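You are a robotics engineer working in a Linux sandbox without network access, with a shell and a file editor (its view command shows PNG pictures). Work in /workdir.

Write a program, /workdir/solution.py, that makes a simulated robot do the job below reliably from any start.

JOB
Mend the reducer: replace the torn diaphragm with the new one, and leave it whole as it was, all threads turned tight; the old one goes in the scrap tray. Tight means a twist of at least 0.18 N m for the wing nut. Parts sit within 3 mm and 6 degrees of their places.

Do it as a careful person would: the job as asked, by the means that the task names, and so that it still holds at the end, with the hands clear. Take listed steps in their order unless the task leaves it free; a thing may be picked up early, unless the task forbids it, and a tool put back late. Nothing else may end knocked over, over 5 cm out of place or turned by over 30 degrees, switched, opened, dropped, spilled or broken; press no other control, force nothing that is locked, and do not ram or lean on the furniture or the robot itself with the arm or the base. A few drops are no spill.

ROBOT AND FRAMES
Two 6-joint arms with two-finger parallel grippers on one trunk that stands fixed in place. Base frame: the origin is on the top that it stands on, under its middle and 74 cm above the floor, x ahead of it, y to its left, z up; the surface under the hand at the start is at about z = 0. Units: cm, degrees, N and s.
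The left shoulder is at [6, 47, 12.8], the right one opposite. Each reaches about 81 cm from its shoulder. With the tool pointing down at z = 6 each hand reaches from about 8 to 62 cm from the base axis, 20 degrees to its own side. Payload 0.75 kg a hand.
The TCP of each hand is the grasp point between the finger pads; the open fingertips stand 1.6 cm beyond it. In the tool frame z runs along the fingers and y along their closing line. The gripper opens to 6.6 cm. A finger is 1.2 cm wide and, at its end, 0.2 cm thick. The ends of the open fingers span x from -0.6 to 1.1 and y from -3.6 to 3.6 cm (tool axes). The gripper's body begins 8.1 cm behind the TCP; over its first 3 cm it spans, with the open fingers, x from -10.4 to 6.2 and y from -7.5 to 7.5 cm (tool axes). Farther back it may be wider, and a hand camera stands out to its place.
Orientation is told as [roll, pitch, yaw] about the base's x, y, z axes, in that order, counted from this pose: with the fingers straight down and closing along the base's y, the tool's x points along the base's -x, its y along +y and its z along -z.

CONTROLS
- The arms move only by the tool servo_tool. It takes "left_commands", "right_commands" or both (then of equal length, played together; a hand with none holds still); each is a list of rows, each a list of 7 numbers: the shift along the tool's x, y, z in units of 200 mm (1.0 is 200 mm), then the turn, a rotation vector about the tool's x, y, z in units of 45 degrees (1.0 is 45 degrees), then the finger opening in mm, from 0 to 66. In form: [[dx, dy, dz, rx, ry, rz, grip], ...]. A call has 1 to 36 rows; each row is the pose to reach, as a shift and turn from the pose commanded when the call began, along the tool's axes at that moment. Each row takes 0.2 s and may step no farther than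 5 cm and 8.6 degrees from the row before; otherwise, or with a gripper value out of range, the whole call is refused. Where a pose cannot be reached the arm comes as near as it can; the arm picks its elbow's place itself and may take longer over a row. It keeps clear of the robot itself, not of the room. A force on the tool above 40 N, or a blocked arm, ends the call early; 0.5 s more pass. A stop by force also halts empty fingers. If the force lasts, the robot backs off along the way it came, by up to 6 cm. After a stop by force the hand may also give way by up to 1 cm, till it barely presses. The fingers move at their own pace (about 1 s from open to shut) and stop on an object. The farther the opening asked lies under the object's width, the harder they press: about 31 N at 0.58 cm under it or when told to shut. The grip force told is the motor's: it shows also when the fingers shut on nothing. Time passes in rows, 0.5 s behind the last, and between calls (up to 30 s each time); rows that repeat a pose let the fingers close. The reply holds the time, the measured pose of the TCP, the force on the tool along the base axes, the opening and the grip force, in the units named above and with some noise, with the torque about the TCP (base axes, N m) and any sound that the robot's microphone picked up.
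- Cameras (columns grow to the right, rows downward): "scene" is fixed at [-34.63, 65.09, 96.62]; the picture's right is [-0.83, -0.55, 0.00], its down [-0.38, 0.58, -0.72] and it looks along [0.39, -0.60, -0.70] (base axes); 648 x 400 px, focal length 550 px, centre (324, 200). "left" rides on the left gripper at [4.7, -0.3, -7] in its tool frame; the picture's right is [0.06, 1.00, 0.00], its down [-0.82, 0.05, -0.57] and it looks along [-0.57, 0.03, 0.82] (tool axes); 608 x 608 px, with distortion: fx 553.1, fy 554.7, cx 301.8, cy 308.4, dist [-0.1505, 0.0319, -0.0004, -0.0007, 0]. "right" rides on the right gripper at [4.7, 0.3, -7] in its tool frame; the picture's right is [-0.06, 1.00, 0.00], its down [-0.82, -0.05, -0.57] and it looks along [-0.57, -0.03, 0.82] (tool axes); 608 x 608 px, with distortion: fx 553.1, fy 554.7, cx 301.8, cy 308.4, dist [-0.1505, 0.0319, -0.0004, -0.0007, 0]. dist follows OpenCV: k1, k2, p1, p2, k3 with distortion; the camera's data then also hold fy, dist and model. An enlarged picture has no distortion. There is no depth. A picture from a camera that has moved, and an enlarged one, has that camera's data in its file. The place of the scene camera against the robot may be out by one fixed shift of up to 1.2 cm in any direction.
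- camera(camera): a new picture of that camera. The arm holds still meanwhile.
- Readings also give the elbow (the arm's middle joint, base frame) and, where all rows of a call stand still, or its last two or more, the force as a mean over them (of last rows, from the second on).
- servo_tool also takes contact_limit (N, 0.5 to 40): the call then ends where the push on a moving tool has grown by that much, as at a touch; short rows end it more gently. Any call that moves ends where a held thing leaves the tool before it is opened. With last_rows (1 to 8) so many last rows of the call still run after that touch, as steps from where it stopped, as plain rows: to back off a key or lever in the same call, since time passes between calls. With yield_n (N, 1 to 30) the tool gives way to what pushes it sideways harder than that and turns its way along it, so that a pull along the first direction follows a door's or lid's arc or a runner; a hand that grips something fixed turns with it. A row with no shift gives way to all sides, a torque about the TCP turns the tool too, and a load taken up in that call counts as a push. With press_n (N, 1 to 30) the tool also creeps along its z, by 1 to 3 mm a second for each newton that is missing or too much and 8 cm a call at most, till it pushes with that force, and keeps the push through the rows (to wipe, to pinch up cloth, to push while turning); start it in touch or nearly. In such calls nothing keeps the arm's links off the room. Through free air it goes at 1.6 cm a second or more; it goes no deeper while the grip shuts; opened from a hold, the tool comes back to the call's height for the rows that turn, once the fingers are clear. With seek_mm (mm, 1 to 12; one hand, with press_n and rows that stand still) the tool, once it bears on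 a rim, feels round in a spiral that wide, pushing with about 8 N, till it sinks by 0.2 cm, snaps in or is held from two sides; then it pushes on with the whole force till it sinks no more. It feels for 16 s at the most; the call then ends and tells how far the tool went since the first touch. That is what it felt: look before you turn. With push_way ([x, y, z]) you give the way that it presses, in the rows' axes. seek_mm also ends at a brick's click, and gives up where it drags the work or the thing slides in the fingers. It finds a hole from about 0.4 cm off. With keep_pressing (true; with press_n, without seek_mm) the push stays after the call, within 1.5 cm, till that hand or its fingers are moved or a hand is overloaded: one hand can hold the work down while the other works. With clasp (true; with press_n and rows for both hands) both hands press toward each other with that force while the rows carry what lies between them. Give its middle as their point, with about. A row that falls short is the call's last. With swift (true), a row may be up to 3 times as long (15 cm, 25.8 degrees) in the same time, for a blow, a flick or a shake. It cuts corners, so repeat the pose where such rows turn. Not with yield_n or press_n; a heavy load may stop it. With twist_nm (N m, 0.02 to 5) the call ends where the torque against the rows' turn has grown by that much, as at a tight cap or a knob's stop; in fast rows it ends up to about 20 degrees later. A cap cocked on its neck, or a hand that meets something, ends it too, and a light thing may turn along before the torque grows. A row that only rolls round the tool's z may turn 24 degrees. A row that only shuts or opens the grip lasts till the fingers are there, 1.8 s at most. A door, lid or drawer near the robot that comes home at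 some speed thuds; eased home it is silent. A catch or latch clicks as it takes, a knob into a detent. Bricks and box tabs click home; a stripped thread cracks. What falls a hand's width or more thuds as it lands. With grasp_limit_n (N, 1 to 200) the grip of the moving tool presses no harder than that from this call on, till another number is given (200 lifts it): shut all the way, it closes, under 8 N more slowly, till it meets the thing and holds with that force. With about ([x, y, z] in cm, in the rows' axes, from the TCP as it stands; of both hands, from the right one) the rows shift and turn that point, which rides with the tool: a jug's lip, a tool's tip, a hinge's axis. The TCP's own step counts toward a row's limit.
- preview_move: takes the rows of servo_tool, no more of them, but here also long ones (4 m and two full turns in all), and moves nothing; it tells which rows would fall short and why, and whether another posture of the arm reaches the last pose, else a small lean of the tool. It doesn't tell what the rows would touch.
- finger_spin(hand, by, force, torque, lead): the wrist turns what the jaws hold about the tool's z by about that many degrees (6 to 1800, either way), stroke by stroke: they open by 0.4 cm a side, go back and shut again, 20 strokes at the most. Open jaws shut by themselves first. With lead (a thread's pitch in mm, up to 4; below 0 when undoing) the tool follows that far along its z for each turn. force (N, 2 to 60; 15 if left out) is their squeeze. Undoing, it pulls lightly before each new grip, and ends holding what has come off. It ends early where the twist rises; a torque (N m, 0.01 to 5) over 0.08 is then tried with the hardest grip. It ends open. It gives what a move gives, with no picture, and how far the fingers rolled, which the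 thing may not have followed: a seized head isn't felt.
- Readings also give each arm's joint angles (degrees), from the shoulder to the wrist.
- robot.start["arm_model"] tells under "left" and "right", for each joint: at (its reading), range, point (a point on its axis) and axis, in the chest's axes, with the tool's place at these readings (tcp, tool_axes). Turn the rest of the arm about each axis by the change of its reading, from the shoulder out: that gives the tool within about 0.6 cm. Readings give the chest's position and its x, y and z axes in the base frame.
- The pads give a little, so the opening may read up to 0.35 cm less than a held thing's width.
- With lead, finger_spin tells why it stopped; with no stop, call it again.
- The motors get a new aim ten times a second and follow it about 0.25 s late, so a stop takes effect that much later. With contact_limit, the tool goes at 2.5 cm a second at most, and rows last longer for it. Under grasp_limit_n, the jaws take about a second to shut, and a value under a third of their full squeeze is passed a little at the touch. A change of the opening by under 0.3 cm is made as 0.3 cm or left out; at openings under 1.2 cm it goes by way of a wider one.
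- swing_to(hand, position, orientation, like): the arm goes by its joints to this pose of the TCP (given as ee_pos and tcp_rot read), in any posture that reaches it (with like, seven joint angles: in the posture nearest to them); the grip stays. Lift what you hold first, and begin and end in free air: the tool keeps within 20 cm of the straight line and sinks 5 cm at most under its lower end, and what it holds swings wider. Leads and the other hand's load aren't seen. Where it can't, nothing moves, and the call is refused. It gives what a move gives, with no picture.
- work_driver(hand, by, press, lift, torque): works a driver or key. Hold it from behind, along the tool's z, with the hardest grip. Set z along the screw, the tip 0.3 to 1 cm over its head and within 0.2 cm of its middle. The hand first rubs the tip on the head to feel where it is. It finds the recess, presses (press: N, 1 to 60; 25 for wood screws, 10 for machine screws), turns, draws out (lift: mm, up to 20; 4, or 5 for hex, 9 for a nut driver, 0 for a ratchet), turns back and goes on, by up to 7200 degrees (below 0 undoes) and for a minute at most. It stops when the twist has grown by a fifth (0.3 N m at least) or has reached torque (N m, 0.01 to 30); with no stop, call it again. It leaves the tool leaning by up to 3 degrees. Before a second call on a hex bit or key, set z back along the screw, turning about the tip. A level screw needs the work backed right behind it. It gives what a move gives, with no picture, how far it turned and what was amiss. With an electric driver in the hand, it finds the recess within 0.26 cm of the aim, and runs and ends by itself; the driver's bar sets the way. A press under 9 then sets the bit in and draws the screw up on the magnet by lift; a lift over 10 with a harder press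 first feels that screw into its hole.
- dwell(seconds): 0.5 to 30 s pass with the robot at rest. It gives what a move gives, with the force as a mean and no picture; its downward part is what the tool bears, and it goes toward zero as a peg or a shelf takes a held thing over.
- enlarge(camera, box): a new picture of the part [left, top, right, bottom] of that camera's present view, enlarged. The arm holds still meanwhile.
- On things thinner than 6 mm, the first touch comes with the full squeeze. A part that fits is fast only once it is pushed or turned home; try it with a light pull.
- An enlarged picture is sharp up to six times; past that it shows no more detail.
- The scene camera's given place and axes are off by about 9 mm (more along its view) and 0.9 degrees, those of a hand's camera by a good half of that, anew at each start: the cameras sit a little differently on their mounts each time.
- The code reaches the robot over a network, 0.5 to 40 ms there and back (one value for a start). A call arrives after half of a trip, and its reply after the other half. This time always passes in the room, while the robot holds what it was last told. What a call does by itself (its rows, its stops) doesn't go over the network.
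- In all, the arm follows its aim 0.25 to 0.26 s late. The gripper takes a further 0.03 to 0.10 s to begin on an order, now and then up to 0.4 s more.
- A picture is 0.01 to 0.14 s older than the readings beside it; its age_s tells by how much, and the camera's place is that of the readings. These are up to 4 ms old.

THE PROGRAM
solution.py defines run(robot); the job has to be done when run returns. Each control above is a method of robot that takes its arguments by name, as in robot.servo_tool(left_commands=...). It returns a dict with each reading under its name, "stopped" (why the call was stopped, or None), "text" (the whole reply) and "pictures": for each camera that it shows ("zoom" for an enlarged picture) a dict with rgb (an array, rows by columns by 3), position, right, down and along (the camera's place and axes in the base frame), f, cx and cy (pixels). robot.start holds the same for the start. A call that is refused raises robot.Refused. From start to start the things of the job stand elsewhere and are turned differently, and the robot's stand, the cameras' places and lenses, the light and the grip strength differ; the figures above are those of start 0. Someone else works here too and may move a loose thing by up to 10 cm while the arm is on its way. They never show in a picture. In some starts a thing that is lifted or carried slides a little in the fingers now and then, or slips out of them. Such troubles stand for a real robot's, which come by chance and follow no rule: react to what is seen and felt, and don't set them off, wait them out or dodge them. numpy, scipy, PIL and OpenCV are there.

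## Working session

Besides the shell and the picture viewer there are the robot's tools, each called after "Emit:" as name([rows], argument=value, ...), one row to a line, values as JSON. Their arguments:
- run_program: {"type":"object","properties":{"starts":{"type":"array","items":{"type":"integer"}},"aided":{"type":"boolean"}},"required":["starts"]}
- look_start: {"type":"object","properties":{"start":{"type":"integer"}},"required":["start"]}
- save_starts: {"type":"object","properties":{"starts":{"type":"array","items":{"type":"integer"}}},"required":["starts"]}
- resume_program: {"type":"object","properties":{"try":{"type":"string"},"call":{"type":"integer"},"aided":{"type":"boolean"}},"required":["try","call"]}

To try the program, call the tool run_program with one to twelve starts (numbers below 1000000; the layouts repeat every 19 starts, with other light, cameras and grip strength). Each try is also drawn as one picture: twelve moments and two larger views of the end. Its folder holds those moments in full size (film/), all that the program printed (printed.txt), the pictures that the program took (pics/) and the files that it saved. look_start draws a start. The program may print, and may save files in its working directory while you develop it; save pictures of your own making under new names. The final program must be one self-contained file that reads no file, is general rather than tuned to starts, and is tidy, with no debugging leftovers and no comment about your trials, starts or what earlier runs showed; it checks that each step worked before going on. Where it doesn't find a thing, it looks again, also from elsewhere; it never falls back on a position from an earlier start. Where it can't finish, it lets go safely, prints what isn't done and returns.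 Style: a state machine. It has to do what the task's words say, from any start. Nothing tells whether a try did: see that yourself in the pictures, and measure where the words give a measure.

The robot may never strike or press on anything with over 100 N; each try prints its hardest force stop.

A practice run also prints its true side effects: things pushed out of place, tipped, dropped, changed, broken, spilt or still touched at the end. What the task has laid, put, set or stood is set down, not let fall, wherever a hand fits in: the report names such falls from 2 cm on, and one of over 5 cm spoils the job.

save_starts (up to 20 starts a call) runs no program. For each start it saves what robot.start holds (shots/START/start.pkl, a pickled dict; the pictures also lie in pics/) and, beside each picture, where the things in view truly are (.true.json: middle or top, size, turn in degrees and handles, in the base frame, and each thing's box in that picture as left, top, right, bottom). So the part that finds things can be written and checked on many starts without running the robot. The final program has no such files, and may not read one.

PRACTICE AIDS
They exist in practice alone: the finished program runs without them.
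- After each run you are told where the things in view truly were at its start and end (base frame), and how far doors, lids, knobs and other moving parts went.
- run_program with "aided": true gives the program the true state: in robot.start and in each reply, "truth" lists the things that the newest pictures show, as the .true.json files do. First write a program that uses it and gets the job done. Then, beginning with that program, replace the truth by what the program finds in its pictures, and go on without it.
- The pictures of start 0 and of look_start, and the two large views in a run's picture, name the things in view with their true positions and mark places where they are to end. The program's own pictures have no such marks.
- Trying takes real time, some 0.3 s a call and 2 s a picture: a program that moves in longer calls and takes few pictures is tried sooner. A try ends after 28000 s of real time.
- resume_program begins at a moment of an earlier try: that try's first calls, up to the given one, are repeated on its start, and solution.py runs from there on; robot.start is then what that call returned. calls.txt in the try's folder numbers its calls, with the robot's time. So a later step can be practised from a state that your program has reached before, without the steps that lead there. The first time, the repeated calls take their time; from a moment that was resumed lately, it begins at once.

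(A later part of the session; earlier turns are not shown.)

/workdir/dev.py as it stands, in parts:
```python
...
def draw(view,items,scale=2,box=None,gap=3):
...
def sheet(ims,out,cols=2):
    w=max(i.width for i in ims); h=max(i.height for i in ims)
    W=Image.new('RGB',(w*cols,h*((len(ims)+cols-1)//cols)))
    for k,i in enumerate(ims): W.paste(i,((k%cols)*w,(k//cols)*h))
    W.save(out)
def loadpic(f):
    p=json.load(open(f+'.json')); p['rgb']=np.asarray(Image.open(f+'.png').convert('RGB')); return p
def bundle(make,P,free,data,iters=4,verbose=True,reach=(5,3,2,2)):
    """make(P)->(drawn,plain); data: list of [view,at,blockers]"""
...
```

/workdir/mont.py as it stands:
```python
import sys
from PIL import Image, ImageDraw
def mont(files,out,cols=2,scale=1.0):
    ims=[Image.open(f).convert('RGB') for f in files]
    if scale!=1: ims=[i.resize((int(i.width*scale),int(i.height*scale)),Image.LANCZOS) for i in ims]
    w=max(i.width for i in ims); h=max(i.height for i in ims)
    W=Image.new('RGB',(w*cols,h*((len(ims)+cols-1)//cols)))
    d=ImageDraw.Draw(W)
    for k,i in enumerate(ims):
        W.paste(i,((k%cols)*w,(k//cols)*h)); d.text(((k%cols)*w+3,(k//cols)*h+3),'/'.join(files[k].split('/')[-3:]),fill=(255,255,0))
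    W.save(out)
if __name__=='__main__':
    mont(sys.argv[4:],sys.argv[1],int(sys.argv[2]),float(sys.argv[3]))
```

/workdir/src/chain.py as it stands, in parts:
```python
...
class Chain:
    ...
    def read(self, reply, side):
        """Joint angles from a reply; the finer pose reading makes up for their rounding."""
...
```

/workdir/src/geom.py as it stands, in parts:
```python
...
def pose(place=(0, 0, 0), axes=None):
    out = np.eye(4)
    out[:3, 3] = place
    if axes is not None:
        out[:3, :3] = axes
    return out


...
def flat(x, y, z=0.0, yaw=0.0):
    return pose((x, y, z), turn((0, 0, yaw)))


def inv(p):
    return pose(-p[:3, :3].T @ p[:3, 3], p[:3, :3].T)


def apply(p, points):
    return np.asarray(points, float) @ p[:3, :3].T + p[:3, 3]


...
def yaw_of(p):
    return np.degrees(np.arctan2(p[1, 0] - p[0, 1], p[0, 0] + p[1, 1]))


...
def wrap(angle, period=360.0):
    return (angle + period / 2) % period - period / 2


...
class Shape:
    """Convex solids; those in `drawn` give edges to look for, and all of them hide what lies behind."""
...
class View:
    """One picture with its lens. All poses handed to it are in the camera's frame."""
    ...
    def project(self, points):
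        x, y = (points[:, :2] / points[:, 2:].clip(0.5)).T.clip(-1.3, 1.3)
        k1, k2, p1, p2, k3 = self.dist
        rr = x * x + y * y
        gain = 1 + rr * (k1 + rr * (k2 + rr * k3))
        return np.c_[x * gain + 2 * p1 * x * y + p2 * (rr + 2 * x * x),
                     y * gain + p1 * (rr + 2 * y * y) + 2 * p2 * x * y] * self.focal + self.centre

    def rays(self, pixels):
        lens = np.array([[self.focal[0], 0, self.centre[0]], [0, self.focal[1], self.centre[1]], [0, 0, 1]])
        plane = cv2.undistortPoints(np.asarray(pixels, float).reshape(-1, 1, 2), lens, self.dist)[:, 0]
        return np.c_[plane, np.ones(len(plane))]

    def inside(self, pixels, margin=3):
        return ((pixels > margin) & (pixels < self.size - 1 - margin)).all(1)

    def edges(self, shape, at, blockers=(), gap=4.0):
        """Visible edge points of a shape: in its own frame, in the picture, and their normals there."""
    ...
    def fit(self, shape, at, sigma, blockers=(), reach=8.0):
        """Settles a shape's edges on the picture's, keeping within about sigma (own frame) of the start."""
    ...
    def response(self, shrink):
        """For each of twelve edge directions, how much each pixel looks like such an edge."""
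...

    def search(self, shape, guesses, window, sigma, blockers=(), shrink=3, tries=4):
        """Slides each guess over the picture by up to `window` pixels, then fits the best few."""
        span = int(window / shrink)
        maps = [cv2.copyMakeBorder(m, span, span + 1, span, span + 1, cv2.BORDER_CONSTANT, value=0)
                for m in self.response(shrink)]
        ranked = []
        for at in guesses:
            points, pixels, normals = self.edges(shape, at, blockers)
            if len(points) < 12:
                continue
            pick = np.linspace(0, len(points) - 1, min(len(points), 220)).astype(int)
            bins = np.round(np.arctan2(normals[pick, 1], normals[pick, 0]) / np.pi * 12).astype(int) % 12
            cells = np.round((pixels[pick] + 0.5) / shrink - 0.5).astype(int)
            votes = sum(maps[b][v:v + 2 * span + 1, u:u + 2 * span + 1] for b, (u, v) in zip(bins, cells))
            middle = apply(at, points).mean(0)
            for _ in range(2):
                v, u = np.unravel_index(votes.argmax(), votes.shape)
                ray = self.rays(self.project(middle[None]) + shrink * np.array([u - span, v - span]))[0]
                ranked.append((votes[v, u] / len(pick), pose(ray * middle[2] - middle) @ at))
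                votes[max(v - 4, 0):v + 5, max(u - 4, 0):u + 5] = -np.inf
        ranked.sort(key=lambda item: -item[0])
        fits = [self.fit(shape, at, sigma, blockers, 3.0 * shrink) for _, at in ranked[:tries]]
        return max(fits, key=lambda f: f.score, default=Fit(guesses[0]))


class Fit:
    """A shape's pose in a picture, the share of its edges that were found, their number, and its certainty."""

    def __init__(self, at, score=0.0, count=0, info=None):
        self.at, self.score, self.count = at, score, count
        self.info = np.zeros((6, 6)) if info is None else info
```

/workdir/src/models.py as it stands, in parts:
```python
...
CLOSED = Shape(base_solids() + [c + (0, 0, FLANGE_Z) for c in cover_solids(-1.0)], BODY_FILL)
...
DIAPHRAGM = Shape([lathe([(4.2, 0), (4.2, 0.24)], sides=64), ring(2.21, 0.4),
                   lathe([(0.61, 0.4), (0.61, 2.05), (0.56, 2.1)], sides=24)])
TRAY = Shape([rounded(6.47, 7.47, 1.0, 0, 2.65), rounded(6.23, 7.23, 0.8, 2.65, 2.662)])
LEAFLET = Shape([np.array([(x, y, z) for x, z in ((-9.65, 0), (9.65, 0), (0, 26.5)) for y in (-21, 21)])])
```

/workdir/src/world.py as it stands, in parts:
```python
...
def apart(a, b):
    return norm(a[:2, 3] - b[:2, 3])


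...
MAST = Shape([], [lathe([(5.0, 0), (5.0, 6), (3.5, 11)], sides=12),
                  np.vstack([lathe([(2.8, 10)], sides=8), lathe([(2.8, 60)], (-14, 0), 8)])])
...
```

View /workdir/runs/027_start0/film.png

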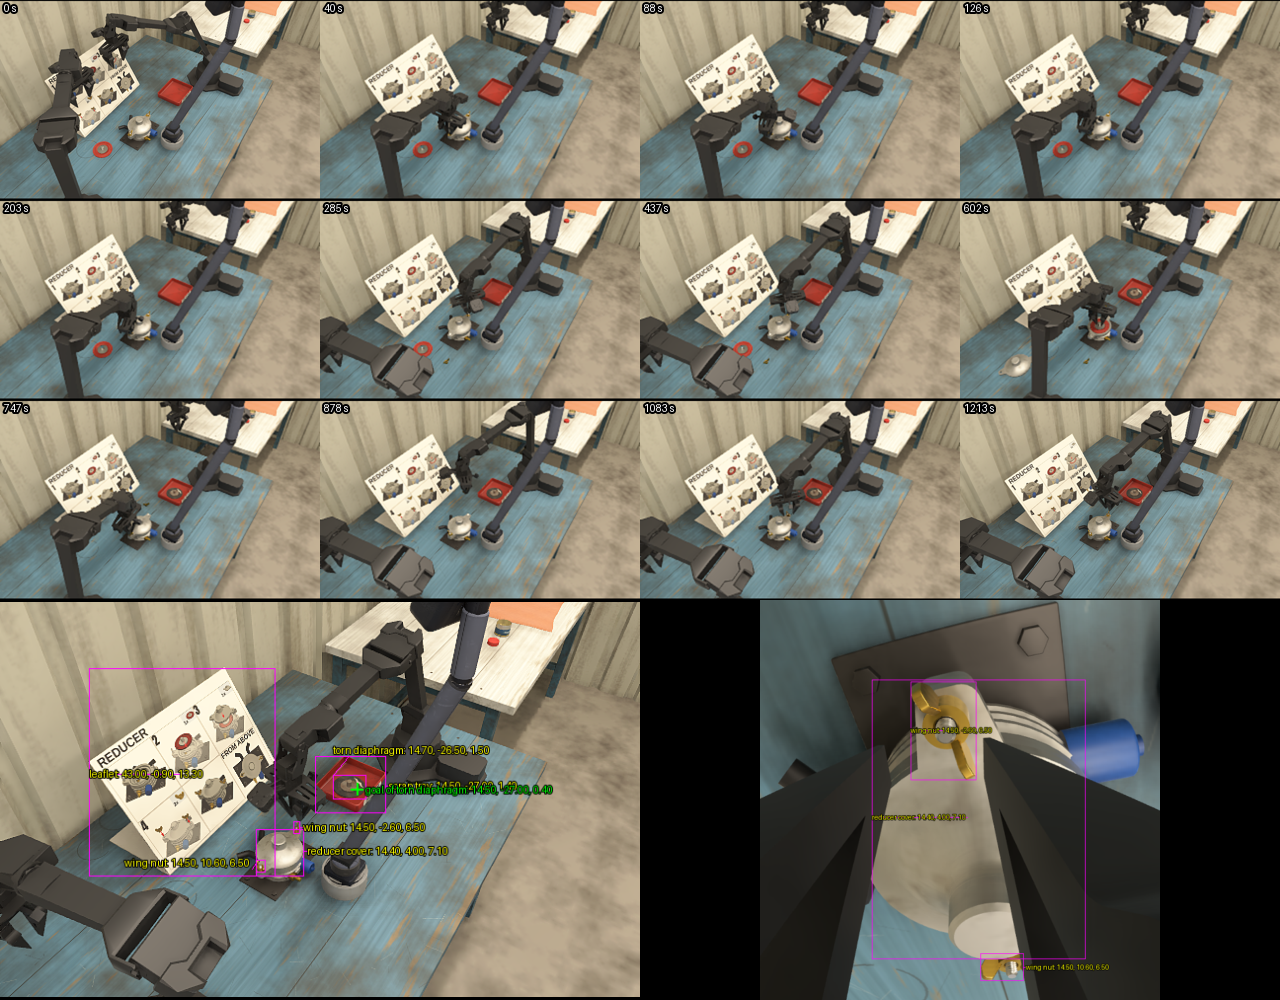

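```bash
cd /workdir; tail -12 runs/027_start0/calls.txt | tr '\n' ';'; python3 mont.py tmp/m.png 4 0.72 $(for s in 1 2 3 4 5 6 7 8 9 10 11 12 13 14 15 16 17 18; do echo shots/$s/pics/000_scene.png; done); cat > solution.py <<'E'
import numpy as np
def run(robot):
    for k in range(22):
        r=robot.servo_tool(right_commands=[[0,0,0,0,0,4/45,0]]*2)
        print(r['right_tcp_rot'][2],r['right_wrist_torque'][2],r['right_finger_gap'],r['right_contact_force'],r['stopped'],[l for l in r['text'].split('\n') if not l.startswith(('left','right','chest','time'))],[k for k in r if 'sound' in k])
        if r['right_wrist_torque'][2]>1.3: break
E
```

```text
733 1201.5 s servo_tool;734 1202.4 s servo_tool;735 1203.3 s servo_tool;736 1204.2 s servo_tool;737 1205.1 s servo_tool;738 1206.0 s servo_tool;739 1207.0 s servo_tool;740 1208.3 s servo_tool;741 1210.4 s servo_tool;742 1211.7 s servo_tool;743 1213.5 s servo_tool;744 1213.5 s camera;
```

View /workdir/tmp/m.png

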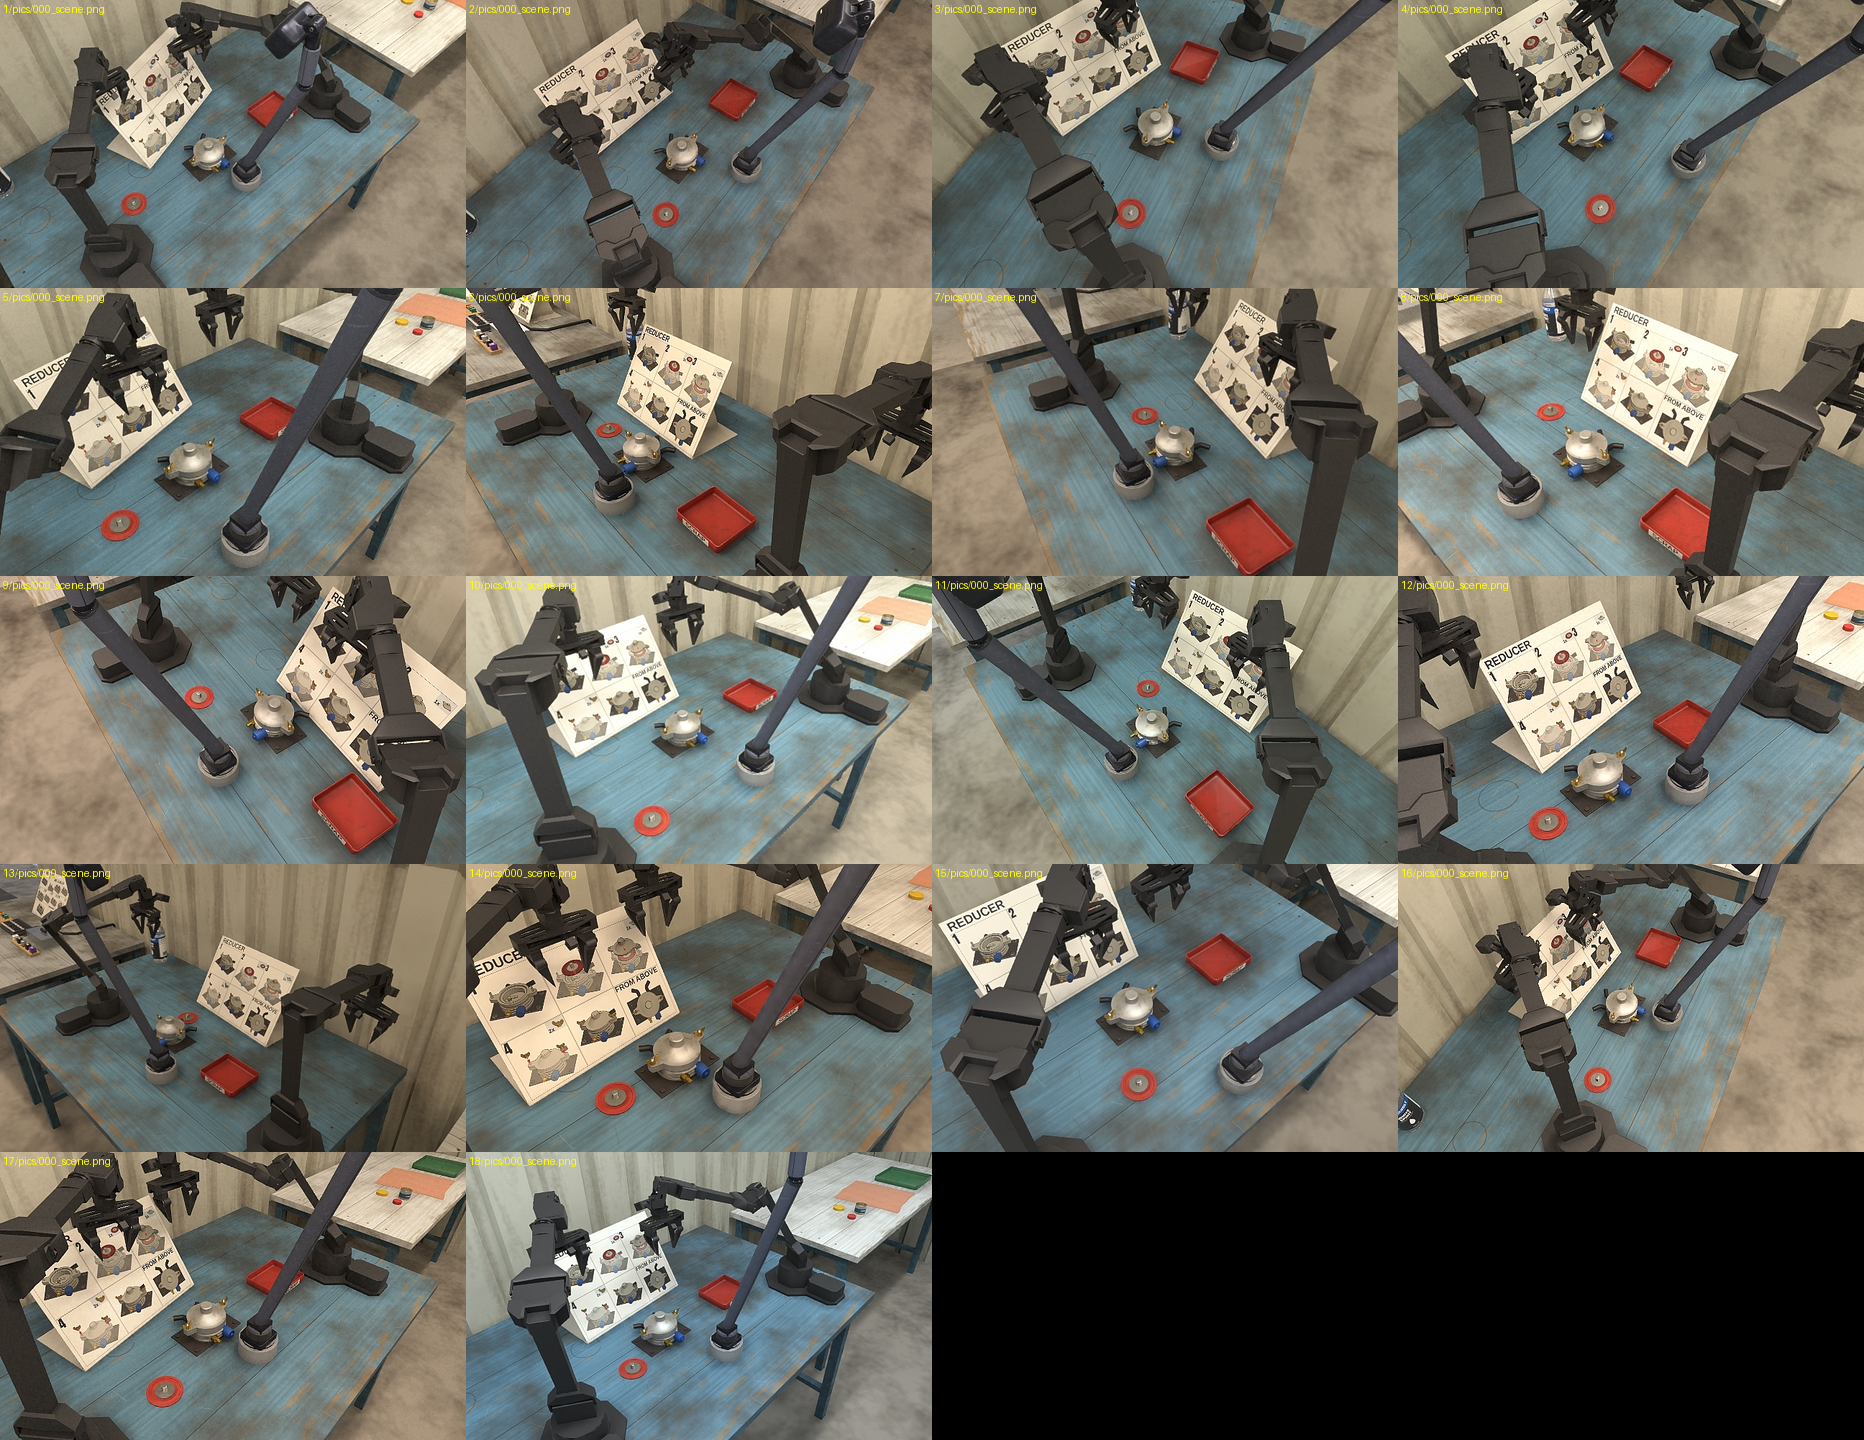

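Emit:
resume_program(try="027_start0", call=738)

```text
start 0: the program ran to its end; ended at 1226 s after 22 calls; force stops 0; side effects: gr nut1 is still touched; picture: runs/028_start0/film.png
truly, at the start (base frame, cm): new diaphragm middle [22.4, 20.3, 1.1], turned 78.0 degrees; reducer cover middle [14.5, 4.0, 7.1], turned -90.0 degrees; wing nut middle [14.5, 10.6, 6.5], turned -90.0 degrees; wing nut middle [14.5, -2.6, 6.5], turned -90.0 degrees; scrap top [14.5, -27.0, 0.4], turned -90.0 degrees; leaflet middle [43.0, -0.9, 13.3], turned -89.0 degrees; scrap tray middle [14.5, -27.0, 1.4], turned -90.0 degrees
truly, at the end (base frame, cm): new diaphragm middle [14.4, 3.9, 5.7], turned 58.0 degrees; reducer cover middle [14.4, 4.0, 7.1], turned -90.0 degrees; wing nut middle [14.5, 10.6, 6.5], turned -21.0 degrees; wing nut middle [14.5, -2.6, 6.4], turned 41.0 degrees; torn diaphragm middle [14.7, -26.5, 1.5], turned -29.0 degrees; scrap top [14.5, -27.0, 0.4], turned -90.0 degrees; scrap tray middle [14.5, -27.0, 1.4], turned -90.0 degrees; leaflet middle [43.0, -0.9, 13.3], turned -89.0 degrees
80.0 0.38 1.2 [1.9, 3.3, 1.4] None [] []
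76.1 0.41 1.22 [1.3, 1.5, -1.2] None [] []
72.4 0.44 1.22 [1.1, 1.8, -0.3] None [] []
68.4 0.49 1.22 [2.5, 6.1, -0.1] None [] []
64.4 0.54 1.24 [2.5, 5.6, 3.0] None [] []
61.0 0.63 1.24 [0.5, -4.3, -0.7] None [] []
57.0 0.66 1.24 [2.3, 2.8, 1.3] None [] []
53.2 0.73 1.24 [2.9, 6.6, 3.0] None [] []
49.9 0.78 1.24 [1.2, -1.2, -4.6] None [] []
46.0 0.92 1.24 [2.3, 0.6, -0.4] None [] []
41.8 0.91 1.24 [2.0, 0.4, 0.0] None [] []
36.8 0.59 1.34 [2.7, 0.8, -0.1] None [] []
32.3 0.51 1.42 [1.3, -5.1, -0.2] None [] []
29.1 0.74 1.46 [1.5, -4.5, 0.1] None [] []
26.4 0.94 1.48 [3.9, 4.9, 1.2] None [] []
22.3 1.01 1.48 [2.7, -0.2, 0.2] None [] []
18.7 1.11 1.48 [3.1, -2.3, 0.4] None [] []
14.7 1.12 1.48 [2.7, -1.1, 0.1] None [] []
11.3 1.16 1.5 [2.1, -1.9, -0.2] None [] []
7.4 1.23 1.52 [3.2, -2.1, -0.5] None [] []
3.6 1.28 1.52 [1.6, -5.2, -0.4] None [] []
-0.1 1.37 1.56 [1.4, -4.4, 0.8] None [] []
```

```bash
cd /workdir; cat > t12.py <<'E'
from dev import *
from arm import *
np.set_printoptions(suppress=True,precision=1,linewidth=200)
def ground(s,u,v):
    V=View(loadpic(f'shots/{s}/pics/000_scene')); r=V.told[:3,:3]@V.rays([(u,v)])[0]; return V.told[:3,3]-r*V.told[2,3]/r[2]
for s,(u,v) in {7:(1180-932,334-288),8:(1556-1398,338-288),13:(160,958-864),16:(1410-1398,1118-864),1:(5,188)}.items(): print(s,ground(s,u/.72,v/.72))
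for s in range(19):
    st=pickle.load(open(f'shots/{s}/start.pkl','rb')); T=json.load(open(f'shots/{s}/pics/000_scene.true.json'))
    T=T if isinstance(T,list) else T.get('things',T)
    d={t['name']:t for t in T}
    print(s,st['left_ee_pos'],st['left_tcp_rot'][2],st['right_ee_pos'],st['right_tcp_rot'][2],'leaf',d.get('leaflet',{}).get('centre'),d.get('leaflet',{}).get('yaw'),'new',d['new diaphragm']['centre'][:2],'red',d['reducer cover']['centre'][:2])
E
python3 t12.py
```

```text
7 [54.2 62.1  0. ]
8 [58.9 60.9  0. ]
13 [51.  75.6 -0. ]
16 [52.3 62.1  0. ]
1 [54.1 59.9  0. ]
0 [30.55, 17.94, 24.3] 0.0 [34.56, -7.92, 24.11] 0.0 leaf [43.0, -0.9, 13.3] -89.0 new [22.4, 20.3] red [14.5, 4.0]
1 [34.17, 24.21, 26.93] 0.0 [34.59, -7.68, 24.08] 0.1 leaf [41.0, 5.3, 13.3] -71.0 new [17.6, 33.5] red [14.5, 4.0]
2 [31.04, 35.25, 24.42] 0.0 [28.99, -1.4, 24.09] 0.1 leaf [51.9, 8.1, 13.3] -95.0 new [11.2, 28.2] red [19.5, 9.0]
3 [39.27, 27.27, 24.26] 0.0 [34.76, -6.83, 24.12] 0.1 leaf [46.3, -5.3, 13.3] -110.0 new [14.4, 30.1] red [19.5, 4.0]
4 [31.54, 27.52, 27.72] -0.1 [35.11, -4.9, 24.06] 0.1 leaf [51.6, 3.3, 13.3] -99.0 new [11.9, 25.6] red [29.5, 9.0]
5 [28.98, 1.97, 24.13] 0.0 [39.55, -31.41, 24.32] 0.1 leaf [52.2, -2.9, 13.3] -76.0 new [23.4, 15.8] red [24.5, -6.0]
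6 [30.4, 36.19, 28.73] -0.1 [39.57, -47.05, 20.45] 0.0 leaf [35.1, 20.7, 13.3] -90.0 new [15.1, 29.3] red [14.5, 9.0]
7 [28.51, 21.1, 30.43] 0.0 [33.71, -10.83, 24.14] 0.0 leaf [46.3, 9.2, 13.3] -96.0 new [15.2, 23.0] red [14.5, 4.0]
8 [32.85, 13.24, 24.21] -0.1 [39.58, -46.96, 23.78] 0.0 leaf [45.0, -0.7, 13.3] -92.0 new [25.6, 22.1] red [19.5, -1.0]
9 [31.45, 16.37, 24.22] 0.0 [28.05, -7.36, 27.03] 0.0 leaf [38.3, -5.7, 13.3] -91.0 new [7.4, 22.7] red [19.5, 4.0]
10 [37.3, 25.98, 24.25] -0.1 [34.98, -5.96, 24.03] 0.1 leaf [50.2, 12.3, 13.3] -85.0 new [6.6, 29.2] red [24.5, 4.0]
11 [29.08, 20.28, 28.64] -0.1 [32.97, -12.94, 27.23] 0.1 leaf [46.7, 5.8, 13.3] -84.0 new [24.8, 20.5] red [14.5, 4.0]
12 [24.5, 37.56, 33.6] -0.1 [39.56, -46.95, 20.44] 0.1 leaf [40.1, 3.9, 13.3] -79.0 new [13.7, 29.5] red [14.5, 14.0]
13 [26.77, 41.34, 30.73] 0.0 [39.63, -47.05, 20.47] 0.2 leaf None None new [27.4, 20.2] red [14.5, 14.0]
14 [30.39, 18.26, 24.27] -0.1 [34.75, -7.08, 24.09] 0.1 leaf [36.6, 13.5, 13.3] -87.0 new [16.0, 19.6] red [14.5, 4.0]
15 [30.45, 18.18, 26.75] -0.1 [34.97, -5.64, 24.11] 0.2 leaf [54.6, 16.1, 13.3] -88.0 new [13.1, 19.7] red [29.5, 9.0]
16 [35.52, 22.09, 24.23] -0.1 [28.94, -2.29, 24.1] 0.0 leaf [37.9, 0.5, 13.3] -95.0 new [10.2, 29.4] red [14.5, 4.0]
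17 [30.66, 17.74, 24.28] 0.0 [35.04, -5.21, 24.05] 0.1 leaf [38.1, 14.8, 13.3] -80.0 new [7.3, 24.4] red [14.5, 4.0]
18 [29.07, 30.08, 29.42] 0.0 [28.91, -2.76, 24.11] 0.1 leaf [44.5, 7.0, 13.3] -87.0 new [15.0, 24.3] red [19.5, 9.0]
```

Emit:
save_starts(starts=[100,101,102,103,104,105,106,107,108,109,110,111,112,113,114,115,116,117,118,119])

```text
shots/100: start.pkl, pics/000_scene.true.json, pics/000_right.true.json, pics/000_left.true.json
shots/101: start.pkl, pics/000_scene.true.json, pics/000_right.true.json, pics/000_left.true.json
shots/102: start.pkl, pics/000_scene.true.json, pics/000_right.true.json, pics/000_left.true.json
shots/103: start.pkl, pics/000_scene.true.json, pics/000_right.true.json, pics/000_left.true.json
shots/104: start.pkl, pics/000_scene.true.json, pics/000_right.true.json, pics/000_left.true.json
shots/105: start.pkl, pics/000_scene.true.json, pics/000_right.true.json, pics/000_left.true.json
shots/106: start.pkl, pics/000_scene.true.json, pics/000_right.true.json, pics/000_left.true.json
shots/107: start.pkl, pics/000_scene.true.json, pics/000_right.true.json, pics/000_left.true.json
shots/108: start.pkl, pics/000_scene.true.json, pics/000_right.true.json, pics/000_left.true.json
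shots/109: start.pkl, pics/000_scene.true.json, pics/000_right.true.json, pics/000_left.true.json
shots/110: start.pkl, pics/000_scene.true.json, pics/000_right.true.json, pics/000_left.true.json
shots/111: start.pkl, pics/000_scene.true.json, pics/000_right.true.json, pics/000_left.true.json
shots/112: start.pkl, pics/000_scene.true.json, pics/000_right.true.json, pics/000_left.true.json
shots/113: start.pkl, pics/000_scene.true.json, pics/000_right.true.json, pics/000_left.true.json
shots/114: start.pkl, pics/000_scene.true.json, pics/000_right.true.json, pics/000_left.true.json
shots/115: start.pkl, pics/000_scene.true.json, pics/000_right.true.json, pics/000_left.true.json
shots/116: start.pkl, pics/000_scene.true.json, pics/000_right.true.json, pics/000_left.true.json
shots/117: start.pkl, pics/000_scene.true.json, pics/000_right.true.json, pics/000_left.true.json
shots/118: start.pkl, pics/000_scene.true.json, pics/000_right.true.json, pics/000_left.true.json
shots/119: start.pkl, pics/000_scene.true.json, pics/000_right.true.json, pics/000_left.true.json
```

```bash
cd /workdir; python3 - <<'E'
s=open('src/geom.py').read()
a=s.index("    def search(self")
b=s.index("class Fit:")
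new='''    def candidates(self, shape, guesses, window, sigma, blockers=(), shrink=3, tries=4):
        """Slides each guess in its own plane by up to `window` pixels, then fits the best few; best first."""
        span = int(window / shrink)
        maps = [cv2.copyMakeBorder(m, span, span + 1, span, span + 1, cv2.BORDER_CONSTANT, value=0)
                for m in self.response(shrink)]
        ranked = []
        for at in guesses:
            points, pixels, normals = self.edges(shape, at, blockers)
            if len(points) < 12:
                continue
            pick = np.linspace(0, len(points) - 1, min(len(points), 220)).astype(int)
            bins = np.round(np.arctan2(normals[pick, 1], normals[pick, 0]) / np.pi * 12).astype(int) % 12
            cells = np.round((pixels[pick] + 0.5) / shrink - 0.5).astype(int)
            votes = sum(maps[b][v:v + 2 * span + 1, u:u + 2 * span + 1] for b, (u, v) in zip(bins, cells))
            middle = apply(at, points).mean(0)
            for _ in range(2):
                v, u = np.unravel_index(votes.argmax(), votes.shape)
                ray = self.rays(self.project(middle[None]) + shrink * np.array([u - span, v - span]))[0]
                slid = ray * (middle @ at[:3, 2]) / (ray @ at[:3, 2]) - middle
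                ranked.append((votes[v, u] / (len(pick) + 15), pose(slid) @ at))
                votes[max(v - 4, 0):v + 5, max(u - 4, 0):u + 5] = -np.inf
        ranked.sort(key=lambda item: -item[0])
        fits = [self.fit(shape, at, sigma, blockers, 3.0 * shrink) for _, at in ranked[:tries]]
        return sorted(fits, key=lambda f: -f.score * f.count / (f.count + 15))

    def search(self, shape, guesses, *args, **options):
        return next(iter(self.candidates(shape, guesses, *args, **options)), Fit(guesses[0]))


'''
open('src/geom.py','w').write(s[:a]+new+s[b:])
E
cat > t13.py <<'E'
from dev import *
from world import *
import time
np.set_printoptions(suppress=True,precision=1,linewidth=200)
def truth(s):
    T=json.load(open(f'shots/{s}/pics/000_scene.true.json')); T=T if isinstance(T,list) else T.get('things',T)
    return {t['name']:t for t in T}
def scan(v,shape,xs,ys,yaws,step,shrink,tries,bl=()):
    back=inv(v.told)
    G=[back@flat(x,y,0,a) for x in np.arange(*xs,step) for y in np.arange(*ys,step) for a in yaws]
    G=[g for g in G if v.inside(v.project(g[None,:3,3]),-20)[0]]
    win=0.65*step*v.focal[0]/min(g[2,3] for g in G)
    return v.candidates(shape,G,win,[3,3,.1,.3,.3,10],[(MAST,back),*bl],shrink,tries)
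name=sys.argv[1]; ims=[]
for s in list(range(19))+list(range(100,120)):
    v=View(loadpic(f'shots/{s}/pics/000_scene')); T=truth(s); t=time.time()
    if name=='red': sh=CLOSED; F=scan(v,sh,(6,50),(-30,35),range(0,180,15),14,2,12); tr=T['reducer cover']
    if name=='leaf': sh=LEAFLET; F=scan(v,sh,(30,70),(-24,36),range(-40,41,8),10,3,12); tr=T.get('leaflet')
    if name=='tray': sh=TRAY; F=scan(v,sh,(0,50),(-50,50),range(0,180,15),14,2,12); tr=T['scrap tray']
    if name=='new': sh=DIAPHRAGM; F=scan(v,sh,(0,50),(-50,50),[0],10,1,12); tr=T['new diaphragm']
    at=v.told@F[0].at
    other=[f.score for f in F if apart(v.told@f.at,at)>6]
    print(s,'%.2f/%d'%(F[0].score,F[0].count),'next %.2f'%max(other,default=0),at[:2,3]-tr['centre'][:2] if tr else at[:2,3],round(wrap(yaw_of(at)-(tr['yaw'] if tr else 0)-90,180),1),'%.1fs'%(time.time()-t),flush=True)
    if len(ims)<12 and s>=100: ims.append(draw(v,[(sh,F[0].at)],0.75))
sheet(ims,f'tmp/{name}.png',4)
E
(python3 t13.py red > tmp/red.txt; python3 t13.py new > tmp/new.txt) & (python3 t13.py leaf > tmp/leaf.txt;  python3 t13.py tray > tmp/tray.txt); wait; paste tmp/red.txt tmp/leaf.txt tmp/tray.txt tmp/new.txt | column -t -s$'\t'
```

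```text
bash: column: command not found
```

```bash
cd /workdir; paste -d'|' tmp/red.txt tmp/leaf.txt tmp/tray.txt tmp/new.txt
```

```text
0 0.70/180 next 0.46 [1.1 1.2] 0.2 0.7s|0 0.44/166 next 0.37 [1.6 1.3] 0.3 0.5s|0 0.71/82 next 0.49 [1.4 1.1] 0.9 0.5s|0 0.90/72 next 0.44 [1.1 1.2] 12.3 0.2s
1 0.74/169 next 0.49 [ 3.7 -2.4] 1.2 0.7s|1 0.51/148 next 0.39 [ 3.9 -2.1] 1.3 0.4s|1 0.69/58 next 0.49 [ 4.5 -3. ] 1.2 0.5s|1 0.89/67 next 0.46 [ 3.2 -2.4] 89.0 0.2s
2 0.67/174 next 0.44 [-0.4  1.4] 0.6 0.7s|2 0.47/158 next 0.40 [3.5 1. ] 0.7 0.4s|2 0.67/116 next 0.51 [-0.2  2.4] 0.3 0.5s|2 0.80/73 next 0.56 [-0.4  0.9] -55.6 0.2s
3 0.69/187 next 0.42 [-0.2 -0.7] -0.3 0.7s|3 0.50/156 next 0.37 [ 0.4 -0.9] -0.8 0.4s|3 0.67/112 next 0.53 [-0.4 -1.4] -1.0 0.5s|3 0.87/81 next 0.50 [-0.1 -0.4] -17.7 0.2s
4 0.71/192 next 0.46 [1.4 0.7] 0.3 0.7s|4 0.49/163 next 0.43 [ 1.5 -0.1] 0.2 0.4s|4 0.68/122 next 0.57 [1.5 1.4] 0.7 0.5s|4 0.89/83 next 0.72 [1.5 0.4] 13.3 0.2s
5 0.63/211 next 0.31 [-0.3  0.5] 1.8 0.7s|5 0.41/205 next 0.39 [-0.6  0.8] 0.9 0.4s|5 0.67/65 next 0.39 [-0.   1.2] 0.8 0.5s|5 0.80/92 next 0.42 [-0.5 -0.1] 60.2 0.2s
6 0.66/159 next 0.41 [0.  0.1] 0.1 0.7s|6 0.50/166 next 0.34 [0.7 0.7] -0.4 0.4s|6 0.70/171 next 0.43 [ 0.1 -0.1] 0.3 0.5s|6 0.85/48 next 0.50 [0.3 0.7] -20.0 0.2s
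7 0.71/197 next 0.39 [ 0.4 -0.7] -0.5 0.7s|7 0.42/181 next 0.36 [ 0.8 -0.5] -0.5 0.4s|7 0.61/178 next 0.50 [ 0.3 -0.4] -0.5 0.5s|7 0.86/65 next 0.42 [ 0.6 -1. ] -72.1 0.2s
8 0.57/198 next 0.38 [0.8 0.3] -0.3 0.6s|8 0.42/201 next 0.40 [ 1.8 -1. ] -0.0 0.4s|8 0.49/188 next 0.49 [ 0.9 -0.1] -0.1 0.5s|8 0.88/62 next 0.49 [1.3 1.4] -90.0 0.2s
9 0.73/215 next 0.42 [ 1.6 -0.2] 0.4 0.6s|9 0.48/92 next 0.38 [21.7 44.2] -21.3 0.4s|9 0.59/182 next 0.58 [ 2.1 -0.2] 0.1 0.5s|9 0.89/58 next 0.81 [ 1.5 -0.4] -43.0 0.2s
10 0.66/172 next 0.38 [-3.4  0.3] 0.8 0.5s|10 0.41/184 next 0.32 [-3.6 -0.3] 0.2 0.4s|10 0.71/70 next 0.49 [-3.6  1.1] -0.2 0.5s|10 0.80/91 next 0.44 [-2.7 -0.2] -25.3 0.2s
11 0.54/179 next 0.49 [-2.8 -0.9] -0.3 0.6s|11 0.43/173 next 0.33 [-3.6 -2.2] 0.5 0.4s|11 0.48/162 next 0.44 [-2.9  0.2] 0.4 0.5s|11 0.73/61 next 0.45 [-3.3 -1.9] 3.6 0.2s
12 0.73/232 next 0.40 [0.5 0.5] 0.7 0.6s|12 0.52/207 next 0.37 [1.2 0.5] 0.4 0.4s|12 0.73/87 next 0.47 [1.1 0.5] -0.2 0.5s|12 0.89/95 next 0.42 [0.4 0.3] 32.7 0.2s
13 0.70/74 next 0.45 [-1.9  0.3] 0.4 0.6s|13 0.46/141 next 0.27 [44.5  6.3] 86.2 0.3s|13 0.71/123 next 0.46 [-1.6  0.4] 0.2 0.5s|13 0.78/48 next 0.50 [-1.9  0.5] 21.0 0.2s
14 0.72/207 next 0.40 [-1.6 -1.1] -0.2 0.7s|14 0.62/147 next 0.51 [-2.  13.8] -0.1 0.4s|14 0.52/84 next 0.46 [-1.6 -1.1] 0.2 0.5s|14 0.88/100 next 0.48 [-1.4 -1.3] -48.4 0.2s
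15 0.72/224 next 0.41 [1.4 0.3] -0.9 0.6s|15 0.47/208 next 0.41 [2.2 0.2] -1.0 0.4s|15 0.68/142 next 0.37 [1.1 0.4] -0.6 0.5s|15 0.90/94 next 0.75 [1.4 0.5] -44.5 0.2s
16 0.78/173 next 0.00 [-0.6 -0.4] -0.0 0.6s|16 0.39/159 next 0.35 [-0.5 -0.6] -0.0 0.3s|16 0.70/110 next 0.50 [-0.8 -0.3] -0.1 0.5s|16 0.90/75 next 0.53 [-0.6 -0.5] -85.0 0.2s
17 0.70/202 next 0.41 [-0.7  1.9] -1.1 0.6s|17 0.50/208 next 0.37 [-0.  1.] -1.7 0.4s|17 0.71/51 next 0.63 [ 31.7 -54.7] -1.9 0.6s|17 0.86/92 next 0.46 [-0.1  1.5] -47.7 0.2s
18 0.71/170 next 0.42 [0.3 1.1] 1.7 0.6s|18 0.44/167 next 0.37 [0.4 1.2] 1.5 0.4s|18 0.69/72 next 0.39 [0.8 1.5] 0.2 0.6s|18 0.83/70 next 0.45 [0.2 0.8] 78.3 0.2s
100 0.64/241 next 0.42 [-0.2 -0.2] 0.1 0.7s|100 0.65/102 next 0.58 [0.5 0. ] 0.6 0.3s|100 0.48/178 next 0.47 [ 0.2 -0.9] -0.2 0.6s|100 0.85/84 next 0.45 [-0.2  0.3] 61.4 0.2s
101 0.74/186 next 0.42 [-0.2  1.1] -0.6 0.6s|101 0.52/173 next 0.37 [5.1 0.6] -1.3 0.4s|101 0.71/114 next 0.50 [-0.6  1.5] -0.7 0.5s|101 0.90/71 next 0.48 [0. 1.] -20.4 0.2s
102 0.71/206 next 0.00 [ 0.1 -1.3] 0.7 0.6s|102 0.43/201 next 0.36 [ 0.3 -1.4] 0.7 0.4s|102 0.61/125 next 0.51 [ 0.5 -2.2] 0.3 0.5s|102 0.89/88 next 0.49 [-0.1 -1.1] -71.5 0.2s
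103 0.67/220 next 0.40 [-1.5  1.8] 1.2 0.6s|103 0.36/215 next 0.26 [-1.6  3.3] 1.3 0.4s|103 0.69/133 next 0.39 [-1.1  1.7] 1.5 0.5s|103 0.82/92 next 0.43 [-1.9  1.7] -89.7 0.2s
104 0.54/195 next 0.35 [-1.1 -1.3] -0.7 0.6s|104 0.44/131 next 0.38 [ -1.3 -17.7] 0.2 0.4s|104 0.56/179 next 0.43 [-0.5 -0.4] -0.5 0.5s|104 0.47/74 next 0.43 [ 12.6 -18.1] -42.7 0.2s
105 0.71/156 next 0.43 [-0.1  2.5] 0.0 0.6s|105 0.42/145 next 0.37 [0.3 1.5] 0.7 0.4s|105 0.51/132 next 0.51 [0.1 2.6] 0.6 0.5s|105 0.53/56 next 0.73 [ 18.9 -21.4] -25.9 0.2s
106 0.59/189 next 0.35 [ 0.7 -2.5] -0.6 0.7s|106 0.39/191 next 0.36 [ 0.3 -1.9] 0.7 0.4s|106 0.49/187 next 0.43 [ 0.9 -1.9] 2.2 0.5s|106 0.75/61 next 0.00 [ 0.5 -3.2] 4.3 0.2s
107 0.66/162 next 0.00 [-0.4  0.1] -0.1 0.6s|107 0.42/154 next 0.39 [39.9 24.8] 52.3 0.4s|107 0.58/35 next 0.48 [-15.1  87.3] 2.7 0.5s|107 0.78/58 next 0.50 [-0.4  0.1] 33.0 0.2s
108 0.67/193 next 0.38 [-0.9  1.6] -0.4 0.6s|108 0.48/182 next 0.29 [4.4 1.2] -0.9 0.4s|108 0.61/62 next 0.53 [ 19.3 -25.7] -89.8 0.5s|108 0.86/67 next 0.69 [-0.9  1.8] 20.9 0.2s
109 0.75/184 next 0.41 [-1.4  0.2] 0.2 0.6s|109 0.41/169 next 0.29 [-1.3  1.2] 0.3 0.4s|109 0.65/77 next 0.58 [-2.6  0.2] 0.4 0.5s|109 0.89/70 next 0.50 [-1.4  0.2] -48.1 0.2s
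110 0.63/205 next 0.36 [-0.1 -0.3] 0.1 0.7s|110 0.44/211 next 0.41 [ 0.4 -0. ] 0.1 0.4s|110 0.68/132 next 0.53 [ 0.2 -1.1] -0.2 0.6s|110 0.87/96 next 0.45 [-0.3 -0.1] -44.8 0.2s
111 0.69/199 next 0.45 [-1.4  0.7] 0.1 0.6s|111 0.46/188 next 0.29 [-1.4  0.8] 0.2 0.4s|111 0.72/55 next 0.42 [-1.5  1.4] 0.1 0.5s|111 0.81/85 next 0.47 [-1.2  0.2] -85.1 0.2s
112 0.73/199 next 0.38 [-1.  -0.8] 0.3 0.6s|112 0.45/193 next 0.40 [-0.7 -0.6] 0.5 0.4s|112 0.75/80 next 0.63 [-2.1  0.7] -0.1 0.5s|112 0.91/85 next 0.51 [-1.1 -0.6] -48.2 0.2s
113 0.73/211 next 0.39 [-0.6  0.8] -1.2 0.7s|113 0.54/199 next 0.00 [-0.5  0.3] -0.9 0.4s|113 0.66/96 next 0.48 [-1.3  1.8] -0.4 0.5s|113 0.88/85 next 0.47 [-0.1  0.8] 78.8 0.2s
114 0.77/223 next 0.00 [-0.5  0.3] -0.5 0.7s|114 0.42/200 next 0.33 [-0.3  0. ] -0.7 0.4s|114 0.72/132 next 0.42 [-0.9  0.4] -0.7 0.5s|114 0.90/89 next 0.46 [-0.3  0.1] 12.1 0.2s
115 0.57/194 next 0.40 [-2.6 -0.1] 0.2 0.7s|115 0.34/247 next 0.34 [-5.4  8.7] -30.8 0.4s|115 0.88/28 next 0.56 [ 28.  -55.2] 89.6 0.6s|115 0.68/98 next 0.76 [-2.3 -1.2] 88.6 0.2s
116 0.71/132 next 0.55 [-0.2  1.5] 0.0 0.6s|116 0.50/122 next 0.40 [4.6 0.5] -0.5 0.3s|116 0.58/88 next 0.51 [-0.5  2.2] -0.2 0.5s|116 0.87/55 next 0.66 [-0.   1.3] -56.0 0.2s
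117 0.66/143 next 0.45 [1.1 1.6] 0.1 0.7s|117 0.48/200 next 0.36 [2.1 1.5] -0.2 0.4s|117 0.70/157 next 0.42 [1.4 1.4] -0.1 0.5s|117 0.88/68 next 0.35 [1.1 1.9] -18.3 0.2s
118 0.56/147 next 0.37 [-1.2 -4.4] -0.7 0.6s|118 0.45/161 next 0.35 [-0.5 -4.2] 0.2 0.4s|118 0.62/71 next 0.51 [-12.1 -50.6] 1.2 0.5s|118 0.63/73 next 0.51 [-1.4 -4.1] 13.0 0.2s
119 0.68/196 next 0.46 [1.1 1.3] 1.2 0.6s|119 0.40/189 next 0.32 [1.2 1.3] 1.2 0.4s|119 0.69/119 next 0.54 [1.6 1.8] 1.4 0.5s|119 0.83/88 next 0.82 [0.9 0.9] 60.4 0.2s
```

```bash
cd /workdir; cat > t14.py <<'E'
from dev import *
from world import *
np.set_printoptions(suppress=True,precision=1,linewidth=200)
def truth(s):
    T=json.load(open(f'shots/{s}/pics/000_scene.true.json')); T=T if isinstance(T,list) else T.get('things',T)
    return {t['name']:t for t in T}
def make(P):
    return ([np.array([(x+d,y,z) for x,z in ((P['f'],P['z0']),(P['r'],P['h'])) for y in (-21,21) for d in (0,.03)]),
             np.array([(x+d,y,z) for x,z in ((P['b'],0),(P['r']+.03,P['h'])) for y in (-P['w'],P['w']) for d in (0,.03)])],[])
P=dict(f=-9.65,r=0,h=26.5,b=9.65,w=21,z0=0)
D=[]
for s in (6,8,12,18,17,0,113,114,111,10):
    v=View(loadpic(f'shots/{s}/pics/000_scene')); t=truth(s)['leaflet']
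    f=v.search(Shape(*make(P)),[inv(v.told)@flat(*t['centre'][:2],0,t['yaw']+90)],25,[3,3,.3,1,1,3],(),2); print(s,f.score,f.count)
    D.append([v,f.at,[]])
P=bundle(make,P,['f','r','h','w'],D)
sheet([draw(v,[(Shape(*make(P)),at)],1.2) for v,at,bl in D[:4]],'tmp/m.png',2)
E
python3 t14.py
```

```text
6 0.37543731651285567 252
8 0.46492073801254874 287
12 0.4445928819847572 309
18 0.35462039166356796 248
17 0.45549104605451773 301
0 0.4340602516382906 245
113 0.72623793785175 281
114 0.3782035589490003 290
111 0.4723784042250564 273
10 0.3305275442239033 271
0 median 0.273 {'f': -10.143, 'r': 0.275, 'h': 25.421, 'w': 20.821}
1 median 0.174 {'f': -10.43, 'r': 0.134, 'h': 25.079, 'w': 20.637}
2 median 0.13 {'f': -10.522, 'r': 0.077, 'h': 24.95, 'w': 20.592}
3 median 0.132 {'f': -10.567, 'r': 0.033, 'h': 24.913, 'w': 20.613}
```

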